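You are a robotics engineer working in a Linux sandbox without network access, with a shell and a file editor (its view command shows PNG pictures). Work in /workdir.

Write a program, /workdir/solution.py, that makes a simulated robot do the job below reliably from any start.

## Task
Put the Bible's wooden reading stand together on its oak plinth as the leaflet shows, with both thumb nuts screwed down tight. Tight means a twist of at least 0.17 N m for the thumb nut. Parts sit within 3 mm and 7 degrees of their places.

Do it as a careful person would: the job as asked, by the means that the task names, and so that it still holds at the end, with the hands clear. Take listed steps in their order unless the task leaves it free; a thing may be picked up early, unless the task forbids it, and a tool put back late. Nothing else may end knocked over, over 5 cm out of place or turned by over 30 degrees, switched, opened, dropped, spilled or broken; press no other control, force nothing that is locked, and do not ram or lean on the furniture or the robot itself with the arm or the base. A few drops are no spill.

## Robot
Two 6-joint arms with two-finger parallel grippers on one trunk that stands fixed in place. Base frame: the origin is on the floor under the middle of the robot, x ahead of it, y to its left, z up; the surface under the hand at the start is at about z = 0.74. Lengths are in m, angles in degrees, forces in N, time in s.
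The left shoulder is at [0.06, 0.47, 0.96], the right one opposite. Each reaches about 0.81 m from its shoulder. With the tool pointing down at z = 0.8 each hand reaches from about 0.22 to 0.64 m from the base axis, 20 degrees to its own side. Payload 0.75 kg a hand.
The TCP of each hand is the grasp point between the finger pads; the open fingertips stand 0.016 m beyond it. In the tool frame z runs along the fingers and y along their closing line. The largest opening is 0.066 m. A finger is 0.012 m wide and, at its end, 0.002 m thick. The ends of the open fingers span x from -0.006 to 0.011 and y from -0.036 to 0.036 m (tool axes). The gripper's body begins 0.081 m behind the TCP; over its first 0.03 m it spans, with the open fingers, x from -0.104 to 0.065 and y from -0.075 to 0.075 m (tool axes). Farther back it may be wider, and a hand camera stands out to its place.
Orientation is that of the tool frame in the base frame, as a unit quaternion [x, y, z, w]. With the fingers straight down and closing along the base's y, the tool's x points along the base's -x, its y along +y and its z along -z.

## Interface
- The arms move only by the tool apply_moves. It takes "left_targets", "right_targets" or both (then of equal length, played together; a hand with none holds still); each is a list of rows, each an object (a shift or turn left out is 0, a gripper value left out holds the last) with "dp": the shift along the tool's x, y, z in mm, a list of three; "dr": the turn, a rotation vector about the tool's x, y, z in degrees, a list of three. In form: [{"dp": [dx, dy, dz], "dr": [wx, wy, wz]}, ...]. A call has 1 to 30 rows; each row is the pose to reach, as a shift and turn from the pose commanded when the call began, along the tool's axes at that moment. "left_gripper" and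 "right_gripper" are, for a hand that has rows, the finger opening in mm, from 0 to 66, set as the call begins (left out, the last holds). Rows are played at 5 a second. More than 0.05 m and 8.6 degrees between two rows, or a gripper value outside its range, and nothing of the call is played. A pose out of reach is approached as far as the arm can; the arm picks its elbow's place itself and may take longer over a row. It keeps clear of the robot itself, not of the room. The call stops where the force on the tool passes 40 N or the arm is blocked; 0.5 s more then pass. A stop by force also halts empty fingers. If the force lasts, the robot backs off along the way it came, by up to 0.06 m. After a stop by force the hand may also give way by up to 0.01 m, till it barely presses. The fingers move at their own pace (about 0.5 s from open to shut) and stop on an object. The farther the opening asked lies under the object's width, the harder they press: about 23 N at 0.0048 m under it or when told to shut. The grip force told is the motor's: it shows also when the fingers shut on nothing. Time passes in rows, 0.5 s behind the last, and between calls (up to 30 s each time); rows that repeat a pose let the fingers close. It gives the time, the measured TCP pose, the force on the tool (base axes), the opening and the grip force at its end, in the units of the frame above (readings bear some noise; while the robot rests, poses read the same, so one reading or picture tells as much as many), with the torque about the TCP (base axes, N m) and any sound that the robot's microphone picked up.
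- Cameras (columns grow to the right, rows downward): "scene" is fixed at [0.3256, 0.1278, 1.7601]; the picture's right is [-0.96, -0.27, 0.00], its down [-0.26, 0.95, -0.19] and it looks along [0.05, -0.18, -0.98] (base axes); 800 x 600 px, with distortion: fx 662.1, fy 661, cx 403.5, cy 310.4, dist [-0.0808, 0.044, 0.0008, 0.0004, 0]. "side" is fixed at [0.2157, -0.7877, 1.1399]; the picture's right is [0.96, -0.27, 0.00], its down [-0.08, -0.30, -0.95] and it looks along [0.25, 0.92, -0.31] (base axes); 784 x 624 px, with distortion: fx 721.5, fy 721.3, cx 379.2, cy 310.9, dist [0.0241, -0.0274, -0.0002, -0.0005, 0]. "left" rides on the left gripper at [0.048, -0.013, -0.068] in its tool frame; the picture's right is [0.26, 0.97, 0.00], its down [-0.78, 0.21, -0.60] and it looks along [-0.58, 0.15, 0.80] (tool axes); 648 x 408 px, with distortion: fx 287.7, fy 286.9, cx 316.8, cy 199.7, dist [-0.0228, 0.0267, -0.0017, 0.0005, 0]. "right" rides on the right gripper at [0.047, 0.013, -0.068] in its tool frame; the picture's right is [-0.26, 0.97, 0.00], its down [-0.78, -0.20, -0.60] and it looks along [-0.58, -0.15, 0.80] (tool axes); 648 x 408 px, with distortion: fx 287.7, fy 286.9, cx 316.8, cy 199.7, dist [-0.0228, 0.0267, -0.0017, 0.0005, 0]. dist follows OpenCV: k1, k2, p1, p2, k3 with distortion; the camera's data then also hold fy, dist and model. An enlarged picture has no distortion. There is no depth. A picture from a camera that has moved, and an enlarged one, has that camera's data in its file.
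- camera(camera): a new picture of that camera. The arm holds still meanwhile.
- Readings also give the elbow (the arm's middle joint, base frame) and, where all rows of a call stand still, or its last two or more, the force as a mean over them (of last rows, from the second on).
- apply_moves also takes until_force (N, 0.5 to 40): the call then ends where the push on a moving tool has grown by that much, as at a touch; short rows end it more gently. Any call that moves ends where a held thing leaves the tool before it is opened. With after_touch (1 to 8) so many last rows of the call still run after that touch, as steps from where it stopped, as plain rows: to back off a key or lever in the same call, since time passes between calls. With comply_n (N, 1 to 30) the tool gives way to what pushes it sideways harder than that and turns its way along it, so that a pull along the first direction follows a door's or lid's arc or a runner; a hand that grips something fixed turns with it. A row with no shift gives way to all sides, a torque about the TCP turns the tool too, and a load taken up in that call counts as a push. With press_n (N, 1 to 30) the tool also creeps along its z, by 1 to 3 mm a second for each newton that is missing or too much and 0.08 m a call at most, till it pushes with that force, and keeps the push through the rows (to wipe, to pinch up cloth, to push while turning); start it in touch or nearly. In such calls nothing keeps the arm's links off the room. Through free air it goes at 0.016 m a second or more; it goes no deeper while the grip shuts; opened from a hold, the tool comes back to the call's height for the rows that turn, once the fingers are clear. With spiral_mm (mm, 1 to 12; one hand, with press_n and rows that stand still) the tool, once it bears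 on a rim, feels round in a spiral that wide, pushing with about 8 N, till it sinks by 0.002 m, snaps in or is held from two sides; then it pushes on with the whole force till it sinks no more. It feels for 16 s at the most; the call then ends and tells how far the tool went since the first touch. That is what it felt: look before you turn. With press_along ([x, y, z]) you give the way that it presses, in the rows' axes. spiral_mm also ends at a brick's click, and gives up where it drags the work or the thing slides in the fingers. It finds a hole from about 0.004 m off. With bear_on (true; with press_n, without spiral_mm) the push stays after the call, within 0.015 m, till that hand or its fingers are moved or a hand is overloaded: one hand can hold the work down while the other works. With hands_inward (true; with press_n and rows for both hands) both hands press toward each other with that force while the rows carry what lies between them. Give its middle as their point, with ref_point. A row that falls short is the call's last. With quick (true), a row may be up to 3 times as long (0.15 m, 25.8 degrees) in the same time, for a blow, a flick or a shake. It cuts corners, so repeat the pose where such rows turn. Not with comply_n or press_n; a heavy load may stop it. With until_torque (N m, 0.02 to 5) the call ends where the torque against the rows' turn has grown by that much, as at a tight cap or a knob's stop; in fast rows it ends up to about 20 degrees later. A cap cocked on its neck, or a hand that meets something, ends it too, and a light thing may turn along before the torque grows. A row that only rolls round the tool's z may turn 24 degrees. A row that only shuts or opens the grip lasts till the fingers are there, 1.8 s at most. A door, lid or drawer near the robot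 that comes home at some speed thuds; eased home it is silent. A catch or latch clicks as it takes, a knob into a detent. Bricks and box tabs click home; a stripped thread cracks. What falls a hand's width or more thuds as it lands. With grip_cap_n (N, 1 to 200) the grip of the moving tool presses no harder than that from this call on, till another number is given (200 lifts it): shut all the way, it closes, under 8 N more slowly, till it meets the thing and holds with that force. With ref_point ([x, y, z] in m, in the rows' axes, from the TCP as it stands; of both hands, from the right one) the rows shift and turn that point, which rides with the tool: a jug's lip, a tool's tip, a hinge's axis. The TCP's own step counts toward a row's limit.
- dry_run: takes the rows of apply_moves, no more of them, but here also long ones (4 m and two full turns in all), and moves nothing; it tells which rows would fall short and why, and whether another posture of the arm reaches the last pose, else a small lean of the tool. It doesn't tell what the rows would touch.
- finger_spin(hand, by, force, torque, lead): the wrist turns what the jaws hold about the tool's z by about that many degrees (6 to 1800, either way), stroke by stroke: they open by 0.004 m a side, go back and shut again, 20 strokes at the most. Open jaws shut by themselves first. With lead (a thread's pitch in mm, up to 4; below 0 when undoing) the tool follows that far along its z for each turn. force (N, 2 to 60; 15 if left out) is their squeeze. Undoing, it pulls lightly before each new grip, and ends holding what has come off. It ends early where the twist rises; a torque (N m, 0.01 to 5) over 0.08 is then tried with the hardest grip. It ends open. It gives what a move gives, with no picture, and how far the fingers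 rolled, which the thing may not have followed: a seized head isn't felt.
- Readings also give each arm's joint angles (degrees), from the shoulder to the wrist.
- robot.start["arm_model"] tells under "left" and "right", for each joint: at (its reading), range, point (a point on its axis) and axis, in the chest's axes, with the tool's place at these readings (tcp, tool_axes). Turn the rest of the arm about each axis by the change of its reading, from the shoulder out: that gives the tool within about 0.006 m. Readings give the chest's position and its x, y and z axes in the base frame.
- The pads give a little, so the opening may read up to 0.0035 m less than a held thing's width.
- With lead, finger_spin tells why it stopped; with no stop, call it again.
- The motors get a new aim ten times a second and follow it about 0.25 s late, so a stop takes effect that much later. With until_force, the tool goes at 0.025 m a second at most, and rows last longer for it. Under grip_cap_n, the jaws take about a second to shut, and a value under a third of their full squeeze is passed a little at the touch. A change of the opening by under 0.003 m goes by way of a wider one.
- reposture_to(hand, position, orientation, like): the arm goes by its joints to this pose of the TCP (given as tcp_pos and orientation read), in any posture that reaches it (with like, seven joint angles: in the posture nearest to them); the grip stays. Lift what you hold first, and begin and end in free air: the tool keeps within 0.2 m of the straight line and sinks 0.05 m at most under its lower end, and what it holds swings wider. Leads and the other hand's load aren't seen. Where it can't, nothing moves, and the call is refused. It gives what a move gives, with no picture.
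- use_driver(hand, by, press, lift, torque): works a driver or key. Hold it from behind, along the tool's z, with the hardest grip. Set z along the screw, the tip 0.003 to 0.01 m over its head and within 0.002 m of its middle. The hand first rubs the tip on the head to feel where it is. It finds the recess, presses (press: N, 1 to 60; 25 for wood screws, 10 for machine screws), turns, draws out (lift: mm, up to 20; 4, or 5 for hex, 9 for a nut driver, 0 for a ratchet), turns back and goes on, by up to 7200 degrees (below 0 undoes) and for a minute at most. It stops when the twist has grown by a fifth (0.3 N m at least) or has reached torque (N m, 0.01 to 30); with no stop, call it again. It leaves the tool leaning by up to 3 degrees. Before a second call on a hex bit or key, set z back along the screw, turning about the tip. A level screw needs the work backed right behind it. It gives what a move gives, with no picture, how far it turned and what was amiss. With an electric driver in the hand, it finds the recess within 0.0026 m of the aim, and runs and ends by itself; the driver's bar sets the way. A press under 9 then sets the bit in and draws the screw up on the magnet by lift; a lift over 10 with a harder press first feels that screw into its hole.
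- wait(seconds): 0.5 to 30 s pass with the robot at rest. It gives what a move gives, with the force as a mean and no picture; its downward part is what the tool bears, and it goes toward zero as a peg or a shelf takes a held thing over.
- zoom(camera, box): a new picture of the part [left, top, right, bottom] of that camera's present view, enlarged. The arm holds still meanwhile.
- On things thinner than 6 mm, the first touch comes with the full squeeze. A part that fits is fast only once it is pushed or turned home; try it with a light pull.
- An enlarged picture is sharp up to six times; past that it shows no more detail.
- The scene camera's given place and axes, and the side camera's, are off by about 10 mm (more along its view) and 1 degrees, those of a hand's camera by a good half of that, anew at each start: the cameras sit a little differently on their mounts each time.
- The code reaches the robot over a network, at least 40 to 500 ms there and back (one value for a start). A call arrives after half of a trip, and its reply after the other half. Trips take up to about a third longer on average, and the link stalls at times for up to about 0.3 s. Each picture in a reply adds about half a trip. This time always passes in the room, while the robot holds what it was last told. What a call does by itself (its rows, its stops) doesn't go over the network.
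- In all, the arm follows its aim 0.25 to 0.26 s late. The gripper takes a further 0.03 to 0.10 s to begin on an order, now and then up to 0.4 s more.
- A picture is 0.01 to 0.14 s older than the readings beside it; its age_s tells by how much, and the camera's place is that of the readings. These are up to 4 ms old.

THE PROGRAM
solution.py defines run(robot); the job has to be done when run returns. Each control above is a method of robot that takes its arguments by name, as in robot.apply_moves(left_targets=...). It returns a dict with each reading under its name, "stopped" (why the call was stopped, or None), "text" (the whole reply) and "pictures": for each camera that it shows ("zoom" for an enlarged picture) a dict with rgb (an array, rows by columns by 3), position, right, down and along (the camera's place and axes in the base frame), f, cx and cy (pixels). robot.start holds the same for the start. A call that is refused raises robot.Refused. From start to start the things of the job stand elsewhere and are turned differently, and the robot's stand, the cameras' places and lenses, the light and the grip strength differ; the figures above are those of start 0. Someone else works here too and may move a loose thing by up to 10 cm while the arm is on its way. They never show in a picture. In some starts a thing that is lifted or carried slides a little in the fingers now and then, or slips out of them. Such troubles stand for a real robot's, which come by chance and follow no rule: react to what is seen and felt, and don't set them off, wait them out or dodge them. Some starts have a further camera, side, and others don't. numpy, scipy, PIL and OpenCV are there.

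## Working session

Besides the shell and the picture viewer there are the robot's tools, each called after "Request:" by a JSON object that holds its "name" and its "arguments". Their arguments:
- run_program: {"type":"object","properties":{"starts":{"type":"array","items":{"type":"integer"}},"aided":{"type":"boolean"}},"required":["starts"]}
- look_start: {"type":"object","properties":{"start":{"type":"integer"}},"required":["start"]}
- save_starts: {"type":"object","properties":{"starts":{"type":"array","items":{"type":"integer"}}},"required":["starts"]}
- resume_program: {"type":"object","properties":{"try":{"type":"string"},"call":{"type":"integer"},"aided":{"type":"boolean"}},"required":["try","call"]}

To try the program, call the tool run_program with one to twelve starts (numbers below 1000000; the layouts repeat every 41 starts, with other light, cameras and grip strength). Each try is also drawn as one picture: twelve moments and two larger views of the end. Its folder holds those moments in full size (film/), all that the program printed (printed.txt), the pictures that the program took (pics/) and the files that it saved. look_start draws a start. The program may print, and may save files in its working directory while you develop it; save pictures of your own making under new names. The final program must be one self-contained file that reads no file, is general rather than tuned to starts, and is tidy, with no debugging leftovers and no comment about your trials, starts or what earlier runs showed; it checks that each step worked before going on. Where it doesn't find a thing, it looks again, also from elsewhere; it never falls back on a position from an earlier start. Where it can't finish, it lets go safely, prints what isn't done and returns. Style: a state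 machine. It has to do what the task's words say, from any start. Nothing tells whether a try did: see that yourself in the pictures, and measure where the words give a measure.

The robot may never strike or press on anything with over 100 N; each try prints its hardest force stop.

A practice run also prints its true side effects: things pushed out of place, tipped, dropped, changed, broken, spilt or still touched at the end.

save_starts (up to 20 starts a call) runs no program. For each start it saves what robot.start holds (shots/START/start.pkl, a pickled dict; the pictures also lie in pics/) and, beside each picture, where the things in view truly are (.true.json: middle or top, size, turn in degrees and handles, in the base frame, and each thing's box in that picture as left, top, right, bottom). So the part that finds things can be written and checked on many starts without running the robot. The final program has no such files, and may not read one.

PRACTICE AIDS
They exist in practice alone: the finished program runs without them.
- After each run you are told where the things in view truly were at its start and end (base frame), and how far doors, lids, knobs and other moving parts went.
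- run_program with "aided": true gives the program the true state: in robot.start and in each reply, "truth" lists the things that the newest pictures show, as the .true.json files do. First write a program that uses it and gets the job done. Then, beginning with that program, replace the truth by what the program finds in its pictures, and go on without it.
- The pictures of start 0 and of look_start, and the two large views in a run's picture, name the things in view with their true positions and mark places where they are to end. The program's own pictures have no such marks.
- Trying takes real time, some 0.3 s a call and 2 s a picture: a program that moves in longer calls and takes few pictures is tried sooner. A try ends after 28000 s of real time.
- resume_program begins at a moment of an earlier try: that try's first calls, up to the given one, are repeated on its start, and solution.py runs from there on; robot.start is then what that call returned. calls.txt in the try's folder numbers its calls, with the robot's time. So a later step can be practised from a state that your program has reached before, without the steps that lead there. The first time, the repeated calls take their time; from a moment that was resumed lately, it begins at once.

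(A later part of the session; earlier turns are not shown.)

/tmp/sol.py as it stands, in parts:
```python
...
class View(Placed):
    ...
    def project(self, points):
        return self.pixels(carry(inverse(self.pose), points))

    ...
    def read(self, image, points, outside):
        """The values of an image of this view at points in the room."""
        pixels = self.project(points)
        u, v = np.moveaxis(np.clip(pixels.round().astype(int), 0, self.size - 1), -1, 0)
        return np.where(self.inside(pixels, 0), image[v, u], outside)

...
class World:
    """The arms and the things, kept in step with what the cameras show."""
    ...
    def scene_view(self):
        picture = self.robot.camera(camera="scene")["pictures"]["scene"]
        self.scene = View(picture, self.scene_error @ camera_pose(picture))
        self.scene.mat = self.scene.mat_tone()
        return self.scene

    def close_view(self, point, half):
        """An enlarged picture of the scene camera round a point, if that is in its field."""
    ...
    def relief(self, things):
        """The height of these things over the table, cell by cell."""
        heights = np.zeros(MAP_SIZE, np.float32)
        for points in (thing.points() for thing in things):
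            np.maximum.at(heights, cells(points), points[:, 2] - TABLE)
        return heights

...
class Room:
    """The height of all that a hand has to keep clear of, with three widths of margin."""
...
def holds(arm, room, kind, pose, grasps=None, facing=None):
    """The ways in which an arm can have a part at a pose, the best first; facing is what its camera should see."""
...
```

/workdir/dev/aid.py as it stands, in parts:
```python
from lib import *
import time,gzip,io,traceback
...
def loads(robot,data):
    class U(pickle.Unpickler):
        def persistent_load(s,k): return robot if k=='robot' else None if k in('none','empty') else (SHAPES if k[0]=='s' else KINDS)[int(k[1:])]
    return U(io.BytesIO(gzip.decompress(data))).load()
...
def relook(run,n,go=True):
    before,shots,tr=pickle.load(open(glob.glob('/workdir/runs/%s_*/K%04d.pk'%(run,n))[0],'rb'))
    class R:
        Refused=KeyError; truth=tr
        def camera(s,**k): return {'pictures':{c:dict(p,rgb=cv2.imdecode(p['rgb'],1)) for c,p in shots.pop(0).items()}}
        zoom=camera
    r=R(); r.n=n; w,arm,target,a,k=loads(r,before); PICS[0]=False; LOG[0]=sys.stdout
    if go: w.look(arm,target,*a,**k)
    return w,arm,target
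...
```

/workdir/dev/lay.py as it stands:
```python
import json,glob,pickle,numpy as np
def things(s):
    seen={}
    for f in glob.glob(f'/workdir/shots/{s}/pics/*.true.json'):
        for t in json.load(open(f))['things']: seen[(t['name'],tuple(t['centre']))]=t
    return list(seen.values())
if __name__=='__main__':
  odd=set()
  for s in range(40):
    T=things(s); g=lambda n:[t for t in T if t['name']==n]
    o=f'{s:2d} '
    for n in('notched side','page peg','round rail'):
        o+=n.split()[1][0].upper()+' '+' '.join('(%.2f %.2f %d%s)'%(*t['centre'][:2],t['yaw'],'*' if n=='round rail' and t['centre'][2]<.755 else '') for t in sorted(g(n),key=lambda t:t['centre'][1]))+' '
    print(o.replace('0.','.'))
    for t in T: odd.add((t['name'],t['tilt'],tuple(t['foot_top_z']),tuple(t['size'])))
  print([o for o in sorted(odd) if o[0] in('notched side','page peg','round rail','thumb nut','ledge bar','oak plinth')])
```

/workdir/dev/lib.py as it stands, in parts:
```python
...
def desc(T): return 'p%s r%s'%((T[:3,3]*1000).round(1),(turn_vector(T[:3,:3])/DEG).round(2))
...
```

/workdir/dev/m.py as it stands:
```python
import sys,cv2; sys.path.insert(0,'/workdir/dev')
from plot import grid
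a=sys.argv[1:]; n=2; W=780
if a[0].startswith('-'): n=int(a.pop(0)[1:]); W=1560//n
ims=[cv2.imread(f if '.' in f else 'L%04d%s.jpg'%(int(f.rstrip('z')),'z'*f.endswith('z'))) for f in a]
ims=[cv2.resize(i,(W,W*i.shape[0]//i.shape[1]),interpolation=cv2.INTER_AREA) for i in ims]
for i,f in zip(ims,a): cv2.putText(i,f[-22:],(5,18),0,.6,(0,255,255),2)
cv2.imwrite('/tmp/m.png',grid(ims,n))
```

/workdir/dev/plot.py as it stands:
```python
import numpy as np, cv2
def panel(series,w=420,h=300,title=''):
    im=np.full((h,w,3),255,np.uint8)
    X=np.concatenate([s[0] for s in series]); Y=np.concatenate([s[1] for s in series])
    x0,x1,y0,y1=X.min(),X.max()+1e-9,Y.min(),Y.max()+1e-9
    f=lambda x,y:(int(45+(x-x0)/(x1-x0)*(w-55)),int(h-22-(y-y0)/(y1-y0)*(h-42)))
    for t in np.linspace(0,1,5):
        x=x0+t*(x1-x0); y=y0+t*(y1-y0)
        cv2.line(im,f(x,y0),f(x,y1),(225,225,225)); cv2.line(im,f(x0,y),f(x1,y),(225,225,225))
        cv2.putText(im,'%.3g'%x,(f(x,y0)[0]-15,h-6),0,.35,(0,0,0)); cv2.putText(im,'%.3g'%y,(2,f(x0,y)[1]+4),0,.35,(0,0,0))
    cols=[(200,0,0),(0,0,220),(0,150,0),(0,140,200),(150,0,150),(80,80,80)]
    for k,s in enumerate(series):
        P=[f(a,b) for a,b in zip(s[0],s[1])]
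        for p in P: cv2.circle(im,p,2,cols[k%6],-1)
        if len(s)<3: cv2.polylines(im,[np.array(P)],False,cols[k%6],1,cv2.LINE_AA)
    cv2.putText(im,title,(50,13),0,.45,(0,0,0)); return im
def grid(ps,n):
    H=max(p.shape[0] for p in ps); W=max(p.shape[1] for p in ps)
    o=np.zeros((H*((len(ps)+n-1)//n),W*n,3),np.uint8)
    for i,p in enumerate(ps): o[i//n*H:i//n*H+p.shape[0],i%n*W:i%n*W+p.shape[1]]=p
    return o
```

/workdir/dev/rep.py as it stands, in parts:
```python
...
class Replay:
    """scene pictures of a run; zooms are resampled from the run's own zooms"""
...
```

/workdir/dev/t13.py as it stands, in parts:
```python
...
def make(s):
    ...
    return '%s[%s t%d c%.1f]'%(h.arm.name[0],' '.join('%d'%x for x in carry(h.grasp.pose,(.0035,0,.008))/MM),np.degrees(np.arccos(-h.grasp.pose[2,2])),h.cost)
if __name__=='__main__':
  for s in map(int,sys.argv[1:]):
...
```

View /tmp/m.png

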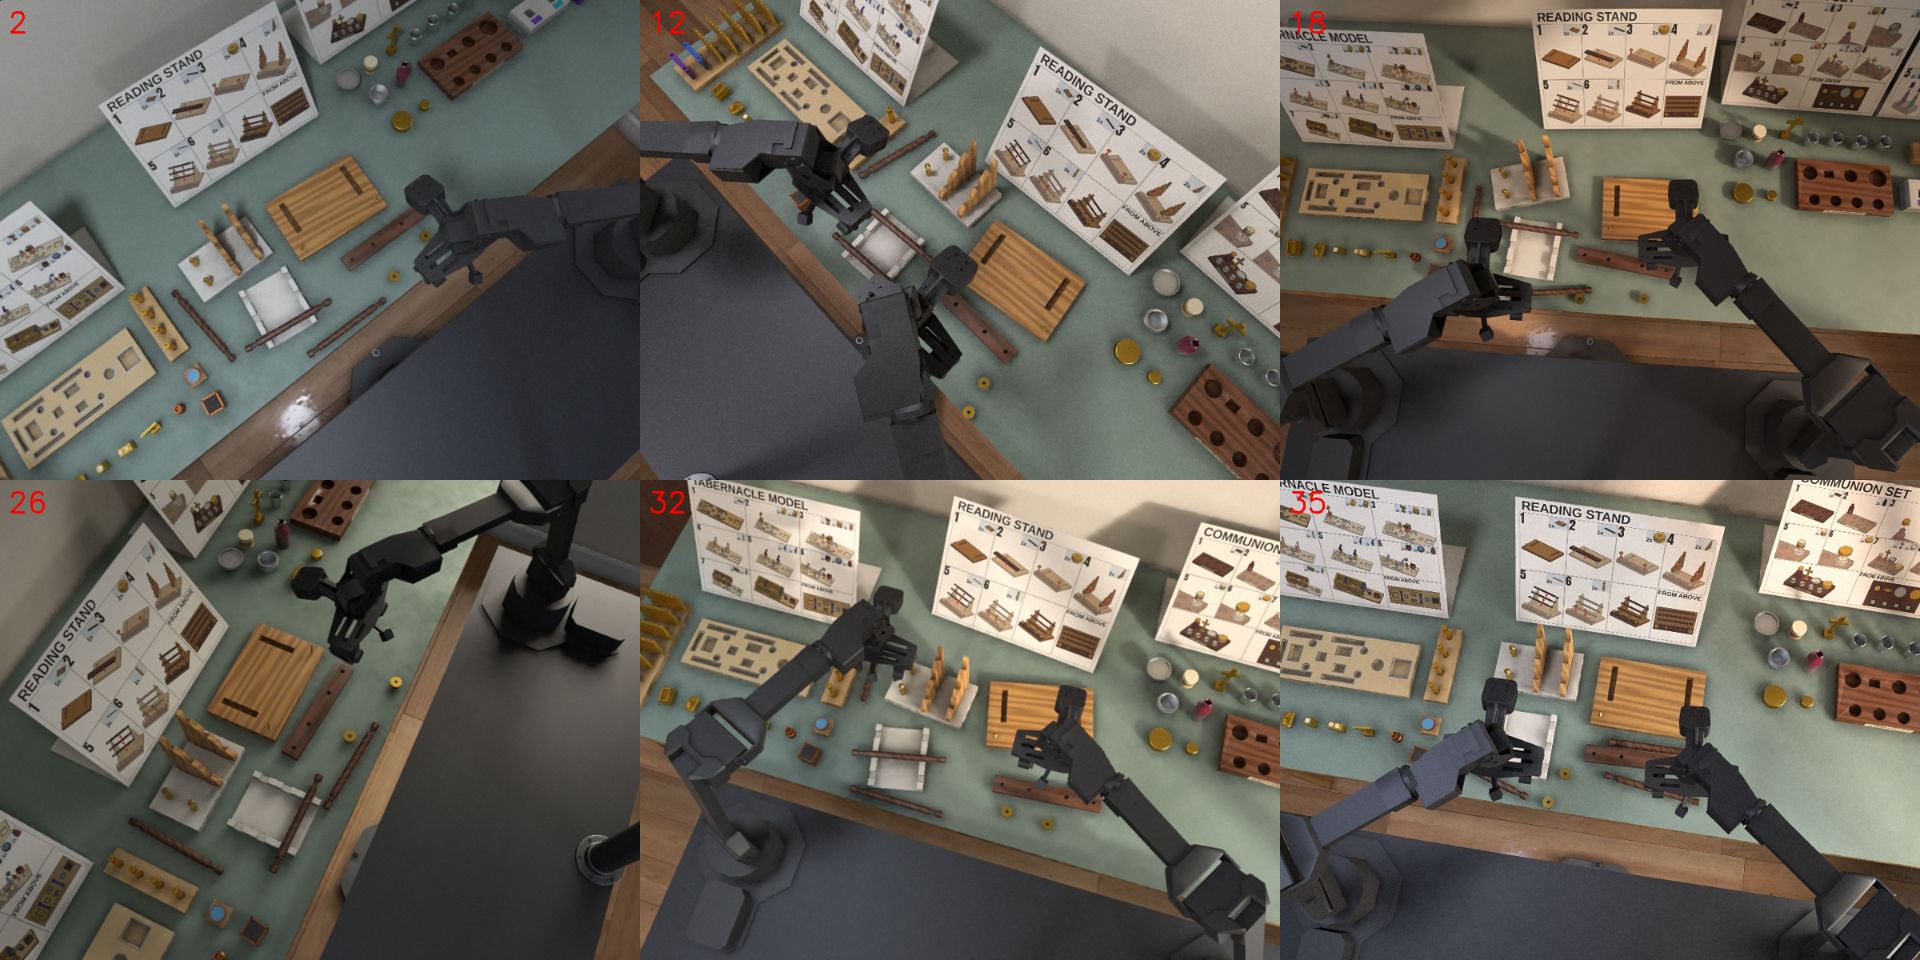

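```bash
cd /workdir; cat > dev/t14.py <<'E'
from t13 import *
def draw(w,extra=None,S=1):
    r=Room(w); im=np.zeros((*MAP_SIZE,3),np.uint8); im[w.clutter.floor]=(60,90,60)
    h=w.clutter.heights; im[h>0]=np.stack([0*h,0*h,80+700*h],-1)[h>0].clip(0,255)
    if extra is not None: im[extra]=im[extra]*.6+(90,0,0)
    h=w.relief(w.things); im[h>0]=np.stack([120+900*h]*3,-1)[h>0].clip(0,255)
    for a in w.arms:
        c=((a.shoulder[:2]-MAP_CORNER)/CELL).astype(int); cv2.circle(im,(int(c[1]),int(c[0])),285,(0,200,200))
    return np.ascontiguousarray(im[20:340,100:700][::-1,::-1])
if __name__=='__main__':
  ims=[]
  for s in map(int,sys.argv[1:]):
    job=make(s); w=job.world; im=draw(w); cv2.putText(im,str(s),(5,25),0,.8,(0,255,255),2); ims.append(im)
    for t in w.things:
        if t.kind in HOLDERS: continue
        room=Room(w,without=[t]); H=[h for a in w.arms for h in holds(a,room,t.kind,t.pose)]
        if not H: print(s,t.kind.name,desc(t.pose),'NONE')
  cv2.imwrite('/tmp/m.png',grid(ims,3))
E
cd dev; python3 t14.py 2 12 18 26 32 35 3 4 5 11 27 37; python3 lay.py | cut -c1-250 | grep '\*'
```

```text
2 round rail p[507. 333. 748.] r[  -0.   -0. -174.] NONE
12 round rail p[538. 291. 748.] r[  0.   0. 169.] NONE
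18 round rail p[481. 289. 748.] r[  -0.   -0. -180.] NONE
26 round rail p[513. 282. 748.] r[  0.   0. 177.] NONE
32 round rail p[570. 400. 748.] r[  -0.   -0. -176.] NONE
35 round rail p[455. -92. 748.] r[  0.   0. -90.] NONE
35 ledge bar p[425. -60. 740.] r[  0.   0. -88.] NONE
4 notched side p[597. -19. 746.] r[ -0.  -0. -93.] NONE
5 ledge bar p[ 375. -110.  740.] r[  0.   0. -88.] NONE
27 notched side p[628.  68. 746.] r[  0.   0. -67.] NONE
 2 S (.60 .14 -91) (.60 .20 -91) P (.63 .26 -91) (.57 .27 -91) R (.31 .08 88*) (.39 .18 -98) (.51 .33 -174*) 
 3 S (.57 .03 -99) (.58 .09 -99) P (.62 .15 -99) (.56 .16 -99) R (.33 -.07 -69*) (.36 .07 -82) (.41 .07 -82) 
 4 S (.60 -.02 -93) (.60 .04 -93) P (.63 .10 -93) (.58 .11 -93) R (.31 .07 98*) (.46 .10 -93) (.41 .11 -93) 
 5 S (.52 .11 -104) (.54 .17 -104) P (.58 .23 -104) (.53 .24 -104) R (.33 -.06 -95*) (.35 .18 -87) (.40 .19 -87) 
 7 S (.57 .05 -91) (.57 .11 -91) P (.59 .18 -91) (.54 .18 -91) R (.33 -.00 89*) (.37 .14 -90) (.47 .14 -90) 
 9 S (.58 .17 -97) (.59 .23 -97) P (.63 .29 -97) (.57 .30 -97) R (.34 -.05 65*) (.30 .18 -91*) (.46 .23 -65) 
10 S (.59 .10 -87) (.59 .17 -87) P (.56 .23 -87) (.61 .23 -87) R (.30 .12 90*) (.45 .19 -93) (.40 .19 -93) 
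12 S (.58 .07 -90) (.58 .13 -90) P (.55 .20 -90) (.61 .20 -90) R (.31 .13 -85) (.40 .14 -85) (.54 .29 169*) 
13 S (.59 .14 -102) (.61 .20 -102) P (.65 .25 -102) (.59 .26 -102) R (.45 .15 -112) (.36 .19 -112) (.32 .21 77*) 
14 S (.55 -.00 -80) (.54 .06 -80) P (.50 .12 -80) (.55 .12 -80) R (.31 -.35 113*) (.42 .02 -90) (.27 .02 90*) 
15 S (.57 .12 -78) (.56 .17 -78) P (.51 .23 -78) (.57 .24 -78) R (.27 -.10 -92*) (.32 .22 -61) (.36 .25 -61) 
17 S (.62 .07 -85) (.62 .13 -85) P (.58 .19 -85) (.64 .20 -85) R (.31 -.03 -82*) (.46 .17 -93) (.41 .17 -93) 
18 S (.62 .10 -75) (.60 .15 -75) P (.56 .21 -75) (.61 .22 -75) R (.33 .08 -83*) (.48 .13 -95) (.48 .29 -180*) 
19 S (.56 .13 -75) (.54 .18 -75) P (.50 .24 -75) (.55 .26 -75) R (.28 .16 89*) (.33 .16 -88) (.42 .17 -88) 
20 S (.56 .07 -94) (.56 .13 -94) P (.59 .19 -94) (.54 .20 -94) R (.45 .18 -105) (.27 .18 91*) (.40 .19 -105) 
21 S (.59 -.02 -90) (.59 .04 -90) P (.56 .10 -90) (.62 .10 -90) R (.32 -.04 82*) (.42 .04 -90) (.53 .20 -6*) 
24 S (.59 .10 -96) (.60 .16 -96) P (.63 .22 -96) (.57 .23 -96) R (.48 .15 -98) (.43 .16 -98) (.34 .20 -114*) 
25 S (.57 .01 -89) (.56 .07 -89) P (.54 .14 -89) (.59 .14 -89) R (.41 .09 -83) (.45 .09 -83) (.30 .15 89*) 
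26 S (.54 .08 -90) (.54 .14 -90) P (.51 .20 -90) (.57 .20 -90) R (.28 -.01 -95*) (.32 .14 -90) (.51 .28 177*) 
27 S (.63 .07 -67) (.60 .12 -67) P (.55 .17 -67) (.60 .19 -67) R (.31 -.01 -87*) (.39 .12 -84) (.43 .13 -84) 
29 S (.58 .09 -91) (.58 .14 -91) P (.61 .21 -91) (.55 .21 -91) R (.32 .00 83*) (.39 .14 -89) (.43 .14 -89) 
32 S (.52 .18 -96) (.53 .24 -96) P (.56 .30 -96) (.51 .31 -96) R (.26 .24 90*) (.36 .27 -78) (.57 .40 -176*) 
33 S (.54 .14 -109) (.56 .20 -109) P (.60 .25 -109) (.55 .27 -109) R (.43 .21 -91) (.34 .21 -91) (.27 .24 93*) 
35 S (.59 .13 -90) (.59 .19 -90) P (.56 .26 -90) (.62 .26 -90) R (.36 -.09 82*) (.46 -.09 -90*) (.34 .27 72*) 
37 S (.58 .02 -90) (.58 .08 -90) P (.55 .14 -90) (.60 .14 -90) R (.28 .11 -88*) (.43 .16 -108) (.38 .18 -108) 
```

View /tmp/m.png

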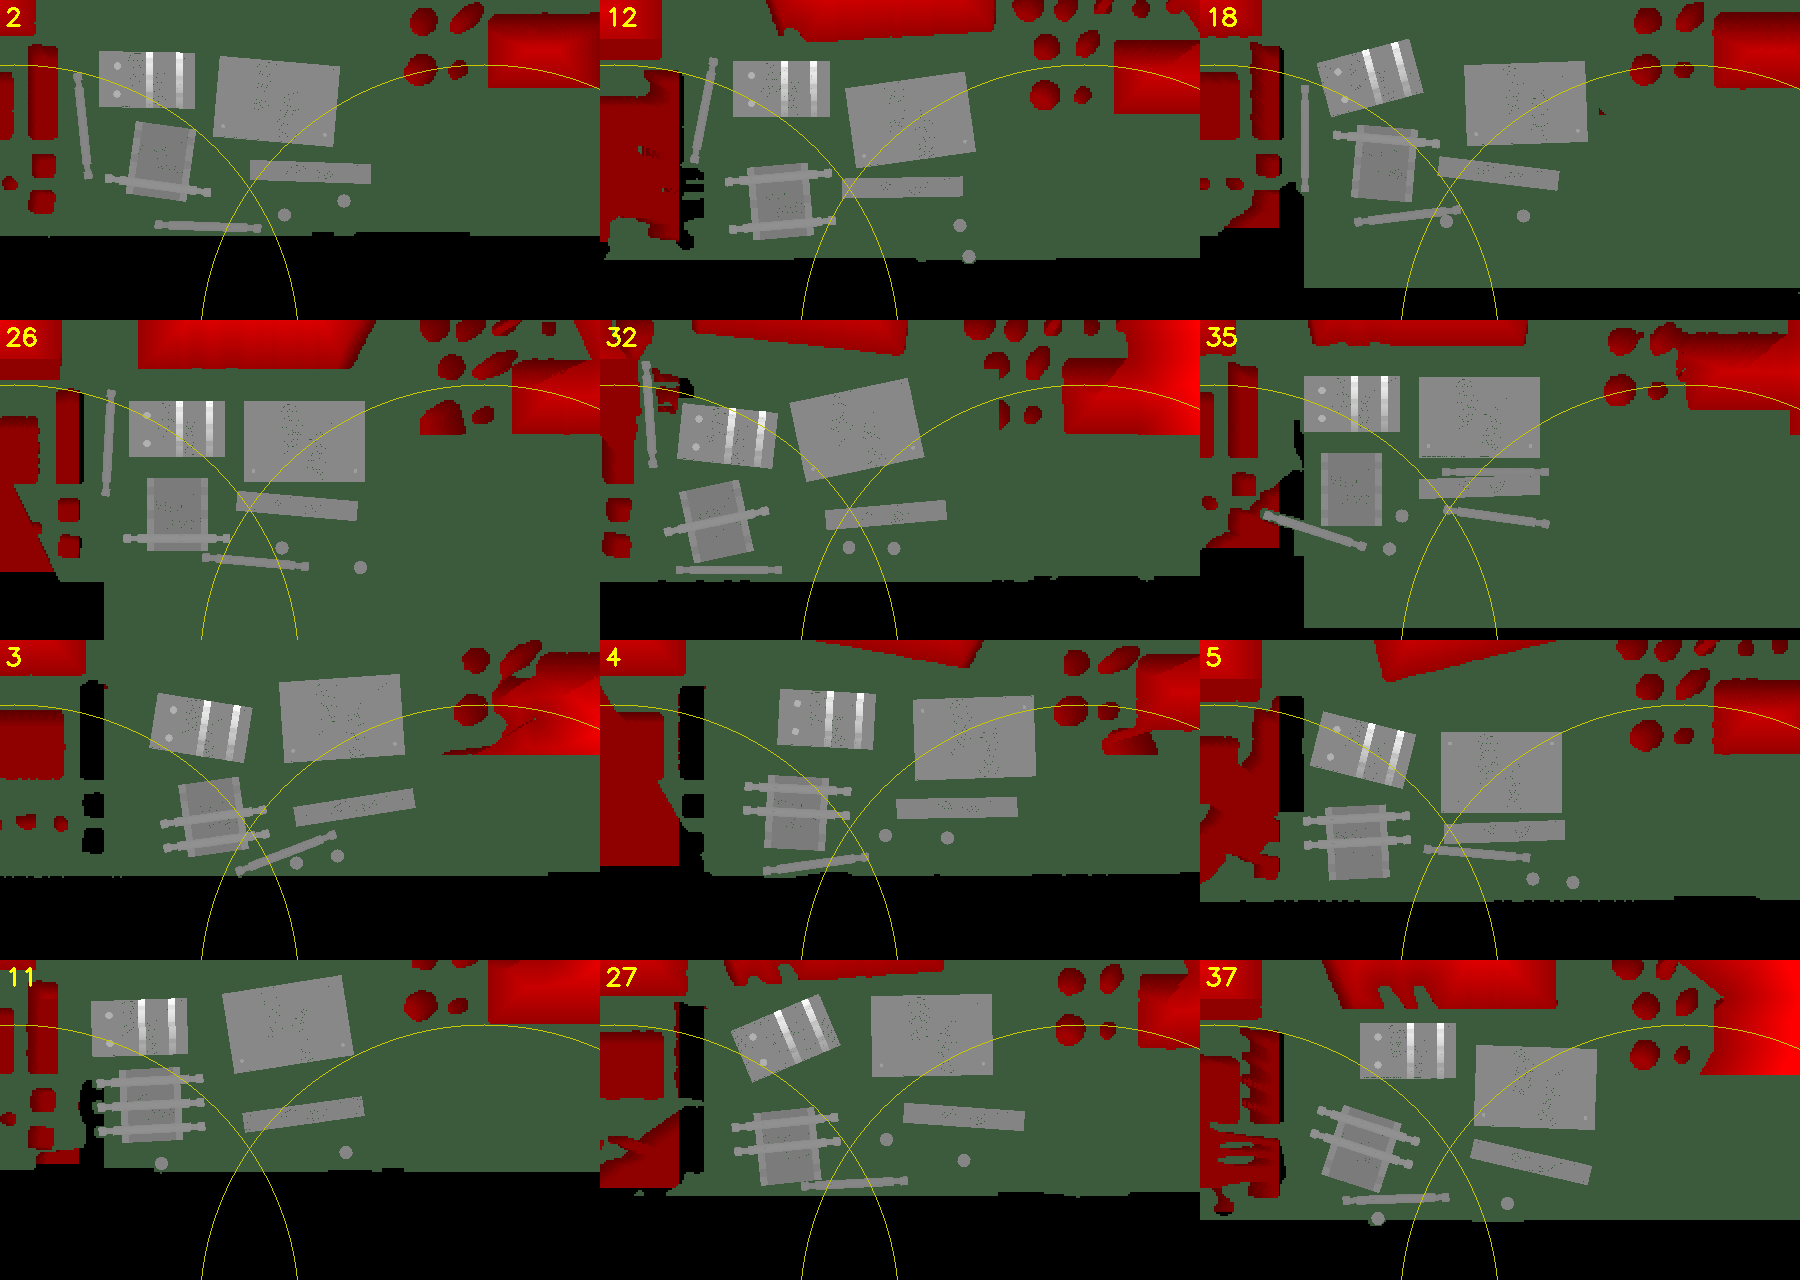

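```bash
cd /workdir; cat > dev/ck.py <<'E'
from t14 import *
from aid import loads,desc,hd,tell
def ck(run,n):
    f=sorted(glob.glob('/workdir/runs/%s*/c*.ck'%run)); f=[x for x in f if int(x.split('/')[-1][1:5])<=n][-1]
    class R: Refused=KeyError; truth=None
    job,n,state=loads(R(),open(f,'rb').read()); print(f); return job
E
sed -i 's/^from lib import \*/from aid import */' dev/t13.py
ls runs/028_start0/*.ck runs/028_start37/*.ck | tr '\n' ' '; grep -n '==\|!!' runs/028_start37/log.txt | tail -12; cd dev; python3 - <<'E'
from ck import *
a=ck('028_start0',60); b=ck('028_start37',9999)
cv2.imwrite('/tmp/m.png',grid([cv2.resize(draw(j.world,j.keep_free),None,fx=1.4,fy=1.4) for j in(a,b)]+[cv2.resize(cv2.imread('/workdir/runs/028_start37/L0082.jpg'),(840,528))],2))
for t in lay.things(0) if 0 else __import__('lay').things(2): print(t['name'],t['centre'],t['size'],t['foot_top_z'])
E
```

```text
runs/028_start0/c0000_wake.ck runs/028_start0/c0002_survey.ck runs/028_start0/c0033_make_way.ck runs/028_start0/c0035_pick.ck runs/028_start0/c0045_recover.ck runs/028_start0/c0046_search.ck runs/028_start0/c0052_make_way.ck runs/028_start0/c0053_search.ck runs/028_start37/c0000_wake.ck runs/028_start37/c0002_survey.ck runs/028_start37/c0041_make_way.ck runs/028_start37/c0043_pick.ck runs/028_start37/c0051_lay_down.ck runs/028_start37/c0059_make_way.ck runs/028_start37/c0080_make_way.ck runs/028_start37/c0082_recover.ck runs/028_start37/c0083_search.ck runs/028_start37/c0109_make_way.ck runs/028_start37/c0111_pick.ck runs/028_start37/c0119_insert.ck runs/028_start37/c0141_approach.ck runs/028_start37/c0143_pick.ck runs/028_start37/c0151_lay_down.ck runs/028_start37/c0160_make_way.ck runs/028_start37/c0163_pick.ck runs/028_start37/c0171_insert.ck runs/028_start37/c0184_screw.ck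 runs/028_start37/c0251_recover.ck runs/028_start37/c0254_search.ck runs/028_start37/c0277_make_way.ck 251:== #251 382s/352s check nu
252:== #251 382s/352s choose nu
253:== #251 382s/352s route nu
254:!! #251 TROUBLE no hand can get at the thumb nut
255:== #251 382s/352s recover nu
259:== #254 390s/354s search nu
275:== #277 430s/396s make_way nu
276:== #277 430s/396s choose nu
277:== #277 430s/396s route nu
278:!! #277 TROUBLE no hand can get at the thumb nut
279:== #277 430s/396s recover nu
280:== #277 430s/396s search nu
/workdir/runs/028_start0/c0053_search.ck
/workdir/runs/028_start37/c0277_make_way.ck
oak plinth [0.556, -0.054, 0.762] [0.24, 0.16, 0.044] [0.74, 0.784]
notched side [0.599, 0.2, 0.816] [0.012, 0.11, 0.14] [0.746, 0.886]
page peg [0.571, 0.265, 0.775] [0.013, 0.013, 0.058] [0.746, 0.804]
notched side [0.598, 0.14, 0.816] [0.012, 0.11, 0.14] [0.746, 0.886]
page peg [0.627, 0.264, 0.775] [0.013, 0.013, 0.058] [0.746, 0.804]
round rail [0.388, 0.183, 0.76] [0.212, 0.016, 0.016] [0.752, 0.768]
round rail [0.306, 0.083, 0.748] [0.212, 0.016, 0.016] [0.74, 0.756]
round rail [0.507, 0.333, 0.748] [0.212, 0.016, 0.016] [0.74, 0.756]
ledge bar [0.415, -0.122, 0.747] [0.24, 0.038, 0.014] [0.74, 0.754]
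thumb nut [0.357, -0.189, 0.747] [0.025, 0.025, 0.015] [0.74, 0.755]
thumb nut [0.329, -0.07, 0.747] [0.025, 0.025, 0.015] [0.74, 0.755]
bread table [0.39, 0.61, 0.758] [0.03, 0.016, 0.036] [0.74, 0.776]
lampstand [0.39, 0.54, 0.767] [0.039, 0.014, 0.054] [0.74, 0.794]
tabernacle base [0.545, 0.637, 0.749] [0.33, 0.125, 0.018] [0.74, 0.758]
basin foot [0.39, 0.475, 0.754] [0.022, 0.022, 0.028] [0.74, 0.768]
rail cradle [0.436, 0.177, 0.75] [0.12, 0.144, 0.021] [0.74, 0.761]
```

View /tmp/m.png

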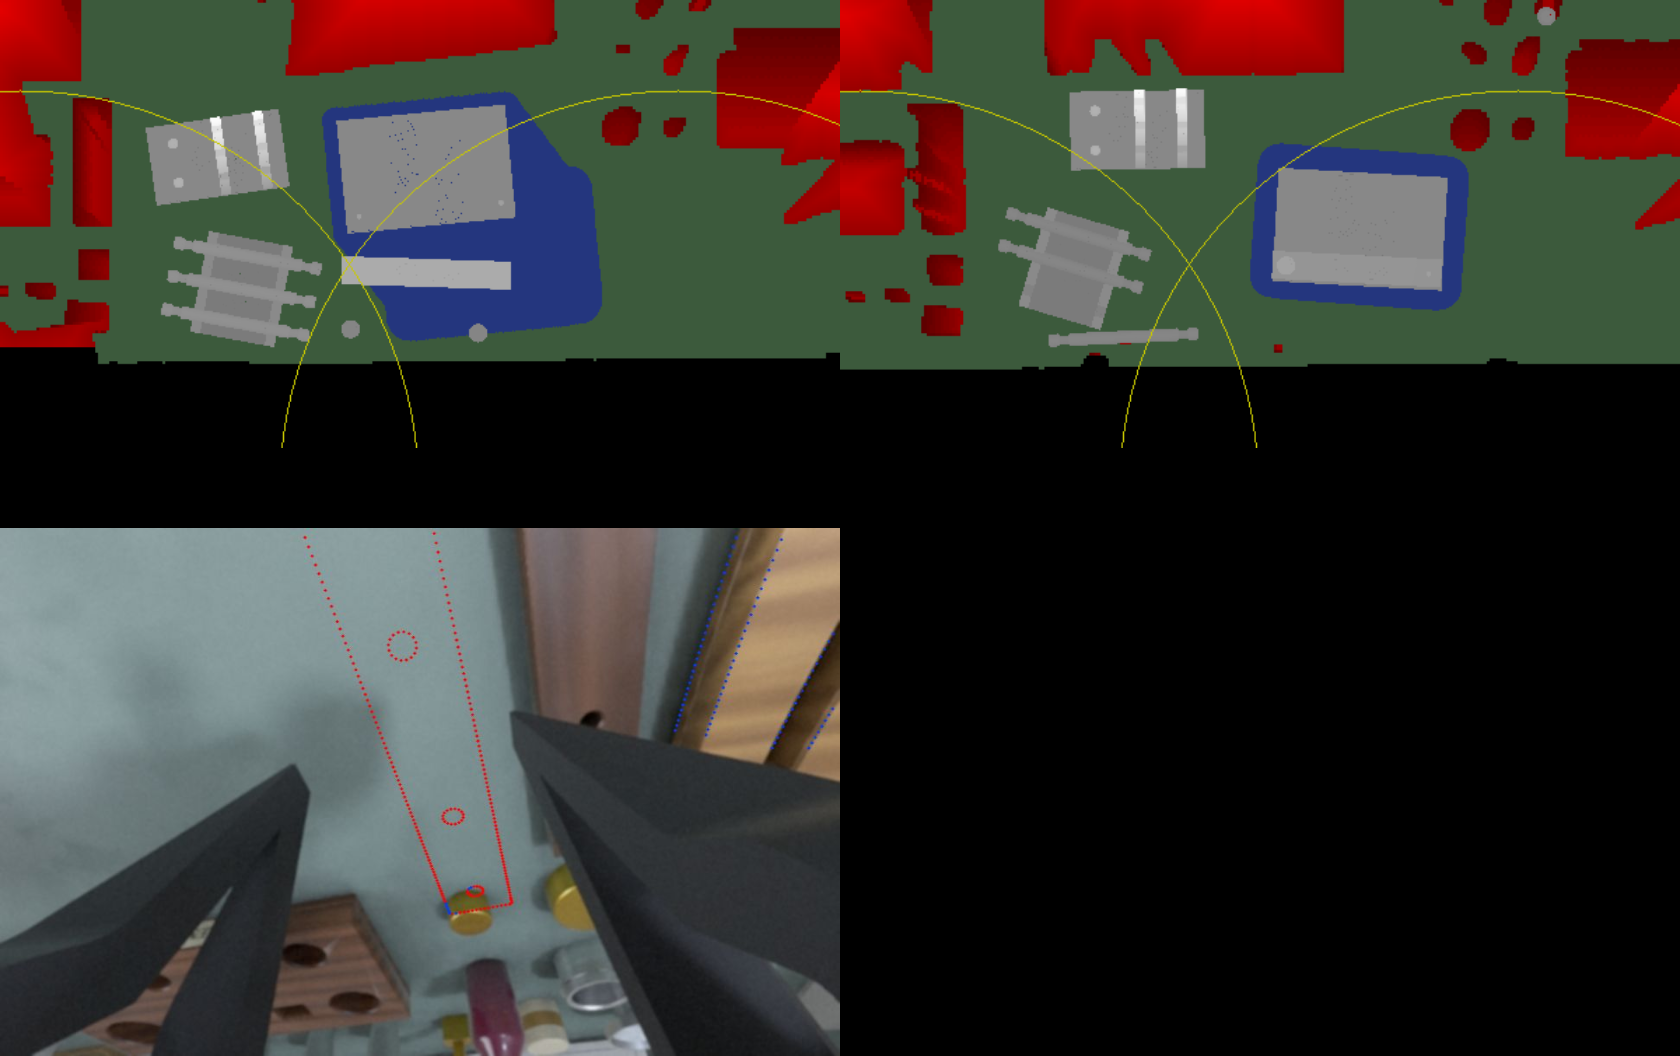

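```bash
cd /workdir; cat dev/rep.py; grep -n 'L[0-9]' runs/028_start37/log.txt | head -12 | cut -c1-330; ls runs/028_start37/pics | head -40 | tr '\n' ' '; cd runs/028_start37; python3 ../../dev/m.py $(ls pics/*scene.png | head -2 | tail -1) $(ls L00*.jpg | head -6 | sed -n '2p;4p;6p')
```

```text
from aid import *
class Replay:
    """scene pictures of a run; zooms are resampled from the run's own zooms"""
    Refused=KeyError
    def __init__(s,run,k=0):
        s.dir=glob.glob('/workdir/runs/%s_*'%run)[0]; S=int(s.dir.split('start')[-1])
        s.start=pickle.load(open(f'/workdir/shots/{S%41 if S%41<40 else 0}/start.pkl','rb')); s.n=0; s.truth=None
        fs=sorted(glob.glob(s.dir+'/pics/*.png')); sc=[f for f in fs if 'scene' in f][1+k]
        s.scene=loadpng(sc); s.zs=[]
        for f in fs[fs.index(sc)+1:]:
            if 'zoom' not in f: break
            s.zs.append(loadpng(f))
    def camera(s,camera): return {'pictures':{'scene':s.scene}}
    def zoom(s,camera,box):
        v=View(s.scene); c=np.array([(box[0]+box[2])/2,(box[1]+box[3])/2]); f=v.focal[0]*800/(box[2]-box[0])
        K=np.array([[v.focal[0],0,v.centre[0]],[0,v.focal[1],v.centre[1]],[0,0,1]])
        n=cv2.undistortPoints(c.reshape(1,1,2),K,v.distortion).ravel()
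        p=dict(s.scene,f=f,fy=f,cx=400-n[0]*f,cy=300-n[1]*f,dist=np.zeros(5),rgb=np.zeros((600,800,3),np.uint8))
        t,sh=rays(View(p),1); t=t.reshape(*sh,3); out=p['rgb']
        for z in [s.scene]+sorted(s.zs,key=lambda z:-abs(np.log(z['f']/f))):
            zv=View(z); px=zv.project(t).astype(np.float32); m=zv.inside(px,1)
            out[m]=cv2.remap(np.ascontiguousarray(z['rgb']),px[...,0],px[...,1],cv2.INTER_LINEAR)[m]
        return {'pictures':{'zoom':p}}
if __name__=='__main__':
    r=Replay(sys.argv[1]); w=World(r); ims=[]
    for a in w.arms: a.joints=a.joints_for(a.rest)
    _fit=fit; last=[None]
    def spy(sights,*b): last[0]=sights[0]; return _fit(sights,*b)
    fit.__globals__['fit']=spy
    _rate=Finder.rate
    def rate(s,view,shape,pose,*a):
        m,p=_rate(s,view,shape,pose,*a); b=last[0][1]
        print(AB[KINDS[SHAPES.index(shape)]],'%.2f'%m,desc(p),['%d:%.2f'%(x.seen,x.support) for x in b if x.measured],'col %.2f'%view.colour_match(b[0],b[1:]))
        if AB[KINDS[SHAPES.index(shape)]] in sys.argv[2:]: ims.append(overlay(*last[0],S=1))
        return m,p
    Finder.rate=rate
    Finder(w,w.scene_view()).take_stock()
    print([AB[t.kind] for t in w.things])
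    if ims: cv2.imwrite('/tmp/m.png',grid(ims[:6],2))
8:  L28 l ok 1.3s PL89:0.88/0.9(-2 -9 0) BL112:0.80/0.9 pe98:0.85/0.7(-4 -6 -0) pe79:0.91/0.6(-6 -6 -0) ra248:0.86/0.8(-1 -10 -12) ra210:0.89/0.8(-2 -9 -12)
9:  L29 l ok 1.3s PL89:0.87/0.9(-2 -8 0) BL110:0.80/0.9 pe95:0.87/0.6(-4 -6 -0) pe75:0.91/0.6(-6 -6 -0) ra248:0.86/0.8(-1 -10 -12) ra209:0.89/0.8(-2 -9 -12)
14:  L36 r ok 1.2s PL462:0.91/1.0(-1 -10 0) BL62:0.80/0.9 le263:0.80/0.8(-2 -11 0) ra108:0.87/0.9(-1 -3 -12) CR93:0.92/1.0
15:  L37 r ok 1.3s PL462:0.92/1.0(-1 -10 0) BL62:0.80/0.9 le263:0.79/0.8(-2 -11 0) ra108:0.88/0.9(-1 -2 -12) CR93:0.90/1.0
17:  L39 r ok 1.1s PL149:0.95/0.9(-1 -10 0) le203:0.80/0.8(-2 -11 0)
18:  L40 r ok 0.8s PL149:0.95/1.0(-1 -10 0) le203:0.80/0.8(-2 -11 0)
24:  L43 r ok 1.7s PL188:0.86/0.9(-0 -11 0) BL107:0.73/0.9 si18:0.75/1.0(-3 -10 -0) le183:0.87/0.8(-2 -14 0) nu37:0.14/0.9(9 -4 0) ra33:0.71/0.8(1 7 -12) ra40:0.23/0.7(-2 -9 -12)
27:  L45 r ok 0.8s PL165:0.79/0.9(0 -11 0) BL31:0.70/0.8 le175:0.86/0.9(-2 -14 0)
33:  L51 r ok 1.0s PL100:0.82/1.0(1 -12 0) BL31:0.90/1.0 le142:0.88/0.9(-2 -15 2) nu33:0.06/0.7(9 -4 0) ra30:0.56/0.7(1 10 -12) HOLD p[-0.1  0.1 18. ] r[   0.32 -179.92    1.19]
38:  L54 r ok 0.6s le143:0.83/0.9(1 -12 3) HOLD p[-0.1  0.2 17.8] r[ -0.4  179.94  -1.94]
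43:  L59 r ok 0.6s le179:0.90/0.9(2 -12 0)
47:  L61 r ok 0.6s PL102:0.93/1.0(-1 -12 0) le64:0.89/0.7(2 -14 0)
000_left.json 000_left.png 000_right.json 000_right.png 000_scene.json 000_scene.png 000_side.json 000_side.png 004_scene.json 004_scene.png 005_zoom.json 005_zoom.png 006_zoom.json 006_zoom.png 007_zoom.json 007_zoom.png 008_zoom.json 008_zoom.png 009_zoom.json 009_zoom.png 010_zoom.json 010_zoom.png 011_zoom.json 011_zoom.png 013_zoom.json 013_zoom.png 014_zoom.json 014_zoom.png 015_zoom.json 015_zoom.png 016_zoom.json 016_zoom.png 017_zoom.json 017_zoom.png 018_zoom.json 018_zoom.png 020_zoom.json 020_zoom.png 021_zoom.json 021_zoom.png 
```

View /tmp/m.png

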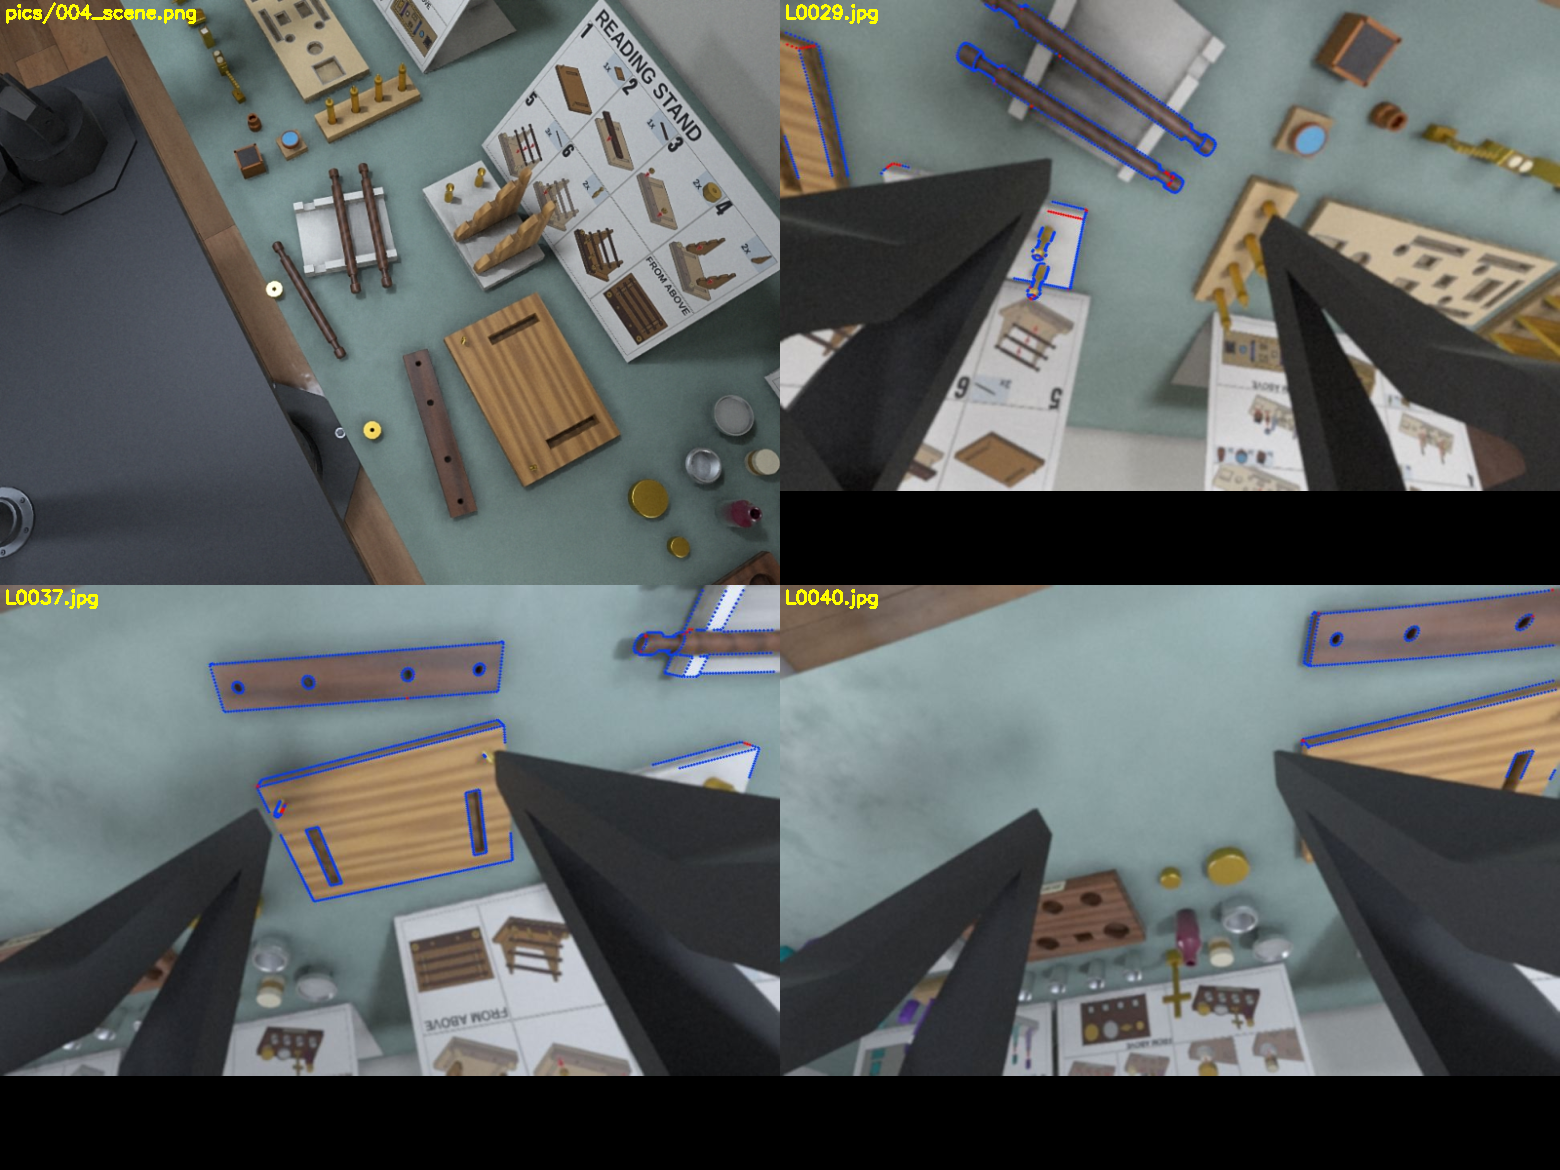

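```bash
cd /workdir; sed -i "s#glob.glob('/workdir/runs/%s_\*'%run)#glob.glob('/workdir/runs/%s*'%run)#" dev/rep.py; sed -i "s#runs/%s_\*/#runs/%s*/#g" dev/aid.py; cd dev; python3 rep.py 028_start37 nu | grep -v '^ra\|^PL\|^BL\|^si\|^pe\|^CR'; python3 - <<'E'
from rep import *
r=Replay('028_start37'); w=World(r); v=w.scene_view()
ims=[]
for p in [(.242,.143,.75),(.275,-.115,.75)]:
    z=w.close_view(np.array(p),.07); pal=np.array([(60,120,60),(60,160,230),(30,40,120),(0,255,255),(255,255,255),(0,0,0)],np.uint8)
    ims+=[cv2.resize(z.rgb[:,:,::-1].astype(np.uint8),(400,300)),cv2.resize(pal[z.materials],(400,300))]
    c=z.project(np.array(p)+(0,.007,.005)).astype(int); print(z.rgb[c[1],c[0]],z.mat)
cv2.imwrite('/tmp/m.png',np.vstack([np.hstack(ims),cv2.resize(cv2.imread('/tmp/m.png'),None,fx=1,fy=1)[:1200,:1600]]))
E
```

```text
le 0.00 p[ 456.1 -170.7  758. ] r[ -0.    -0.   -91.56] ['300:0.25'] col 0.00
nu 0.00 p[458.9 -68.7 772. ] r[ -0.    -0.   -91.56] ['58:0.13'] col 0.08
nu 0.00 p[ 453.3 -272.6  772. ] r[ -0.    -0.   -91.56] ['57:0.16'] col 0.05
nu 0.00 p[458.9 -68.7 779.5] r[ -0.    -0.   -91.56] ['58:0.13'] col 0.11
nu 0.00 p[ 453.3 -272.6  779.5] r[ -0.    -0.   -91.56] ['57:0.14'] col 0.07
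le 0.78 p[ 364.3 -164.9  740. ] r[ 0.    0.   77.75] ['205:0.79'] col 0.79
nu 0.71 p[ 281.1 -120.   740. ] r[0. 0. 0.] ['55:0.76'] col 0.94
nu 0.68 p[ 281.2 -119.8  755. ] r[180.   0.   0.] ['55:0.73'] col 0.91
nu 0.29 p[ 279.1 -108.   752. ] r[89.56 10.43 10.43] ['61:0.31'] col 0.83
nu 0.30 p[ 293.1 -121.9  752. ] r[-76.26 -57.06  57.06] ['64:0.32'] col 0.82
nu 0.00 p[249.3 137.1 752. ] r[ 20.53 116.4  116.4 ] ['81:0.09'] col 0.64
nu 0.00 p[254.3 151.7 752. ] r[ -20.53 -116.4   116.4 ] ['71:0.08'] col 0.87
nu 0.00 p[613.6 403.6 740. ] r[0. 0. 0.] ['74:0.23'] col 0.47
nu 0.00 p[613.6 403.6 755. ] r[180.   0.   0.] ['81:0.21'] col 0.48
nu 0.00 p[603.5 400.4 752. ] r[73.72 61.86 61.86] ['78:0.16'] col 0.61
nu 0.00 p[617.8 395.5 752. ] r[-80.93 -46.72  46.72] ['64:0.29'] col 0.58
nu 0.00 p[518.8 401.2 740. ] r[0. 0. 0.] ['72:0.22'] col 0.47
nu 0.00 p[518.8 401.2 755. ] r[180.   0.   0.] ['80:0.22'] col 0.49
nu 0.00 p[510.7 403.4 752. ] r[83.72 39.04 39.04] ['69:0.13'] col 0.53
nu 0.26 p[523.2 393.6 752. ] r[-79.65 -49.81  49.81] ['63:0.28'] col 0.56
nu 0.20 p[571.1 399.5 740. ] r[ 0.  0. -0.] ['73:0.21'] col 0.45
nu 0.22 p[571.9 400.9 755. ] r[180.  -0.  -0.] ['80:0.23'] col 0.45
nu 0.30 p[558.5 401.  752. ] r[78.77 51.8  51.8 ] ['62:0.32'] col 0.58
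nu 0.00 p[571.  395.5 752. ] r[-80.93 -46.72  46.72] ['64:0.30'] col 0.53
nu 0.00 p[470.8 400.  740. ] r[0. 0. 0.] ['72:0.23'] col 0.49
nu 0.00 p[470.8 400.  755. ] r[180.   0.   0.] ['79:0.21'] col 0.49
nu 0.23 p[465.1 400.9 752. ] r[80.52 47.74 47.74] ['49:0.24'] col 0.53
nu 0.28 p[476.4 393.4 752. ] r[-77.43 -54.7   54.7 ] ['64:0.29'] col 0.57
nu 0.00 p[ 574.  -459.2  740. ] r[0. 0. 0.] ['63:0.48'] col 0.64
nu 0.00 p[ 574.  -459.2  755. ] r[180.   0.   0.] ['69:0.43'] col 0.65
['PL', 'BL', 'si', 'si', 'pe', 'pe', 'le', 'nu', 'ra', 'ra', 'ra']
[75.86  78.341 70.634] [-0.157  0.012  4.804]
[70.887 84.444 84.046] [-0.157  0.012  4.804]
```

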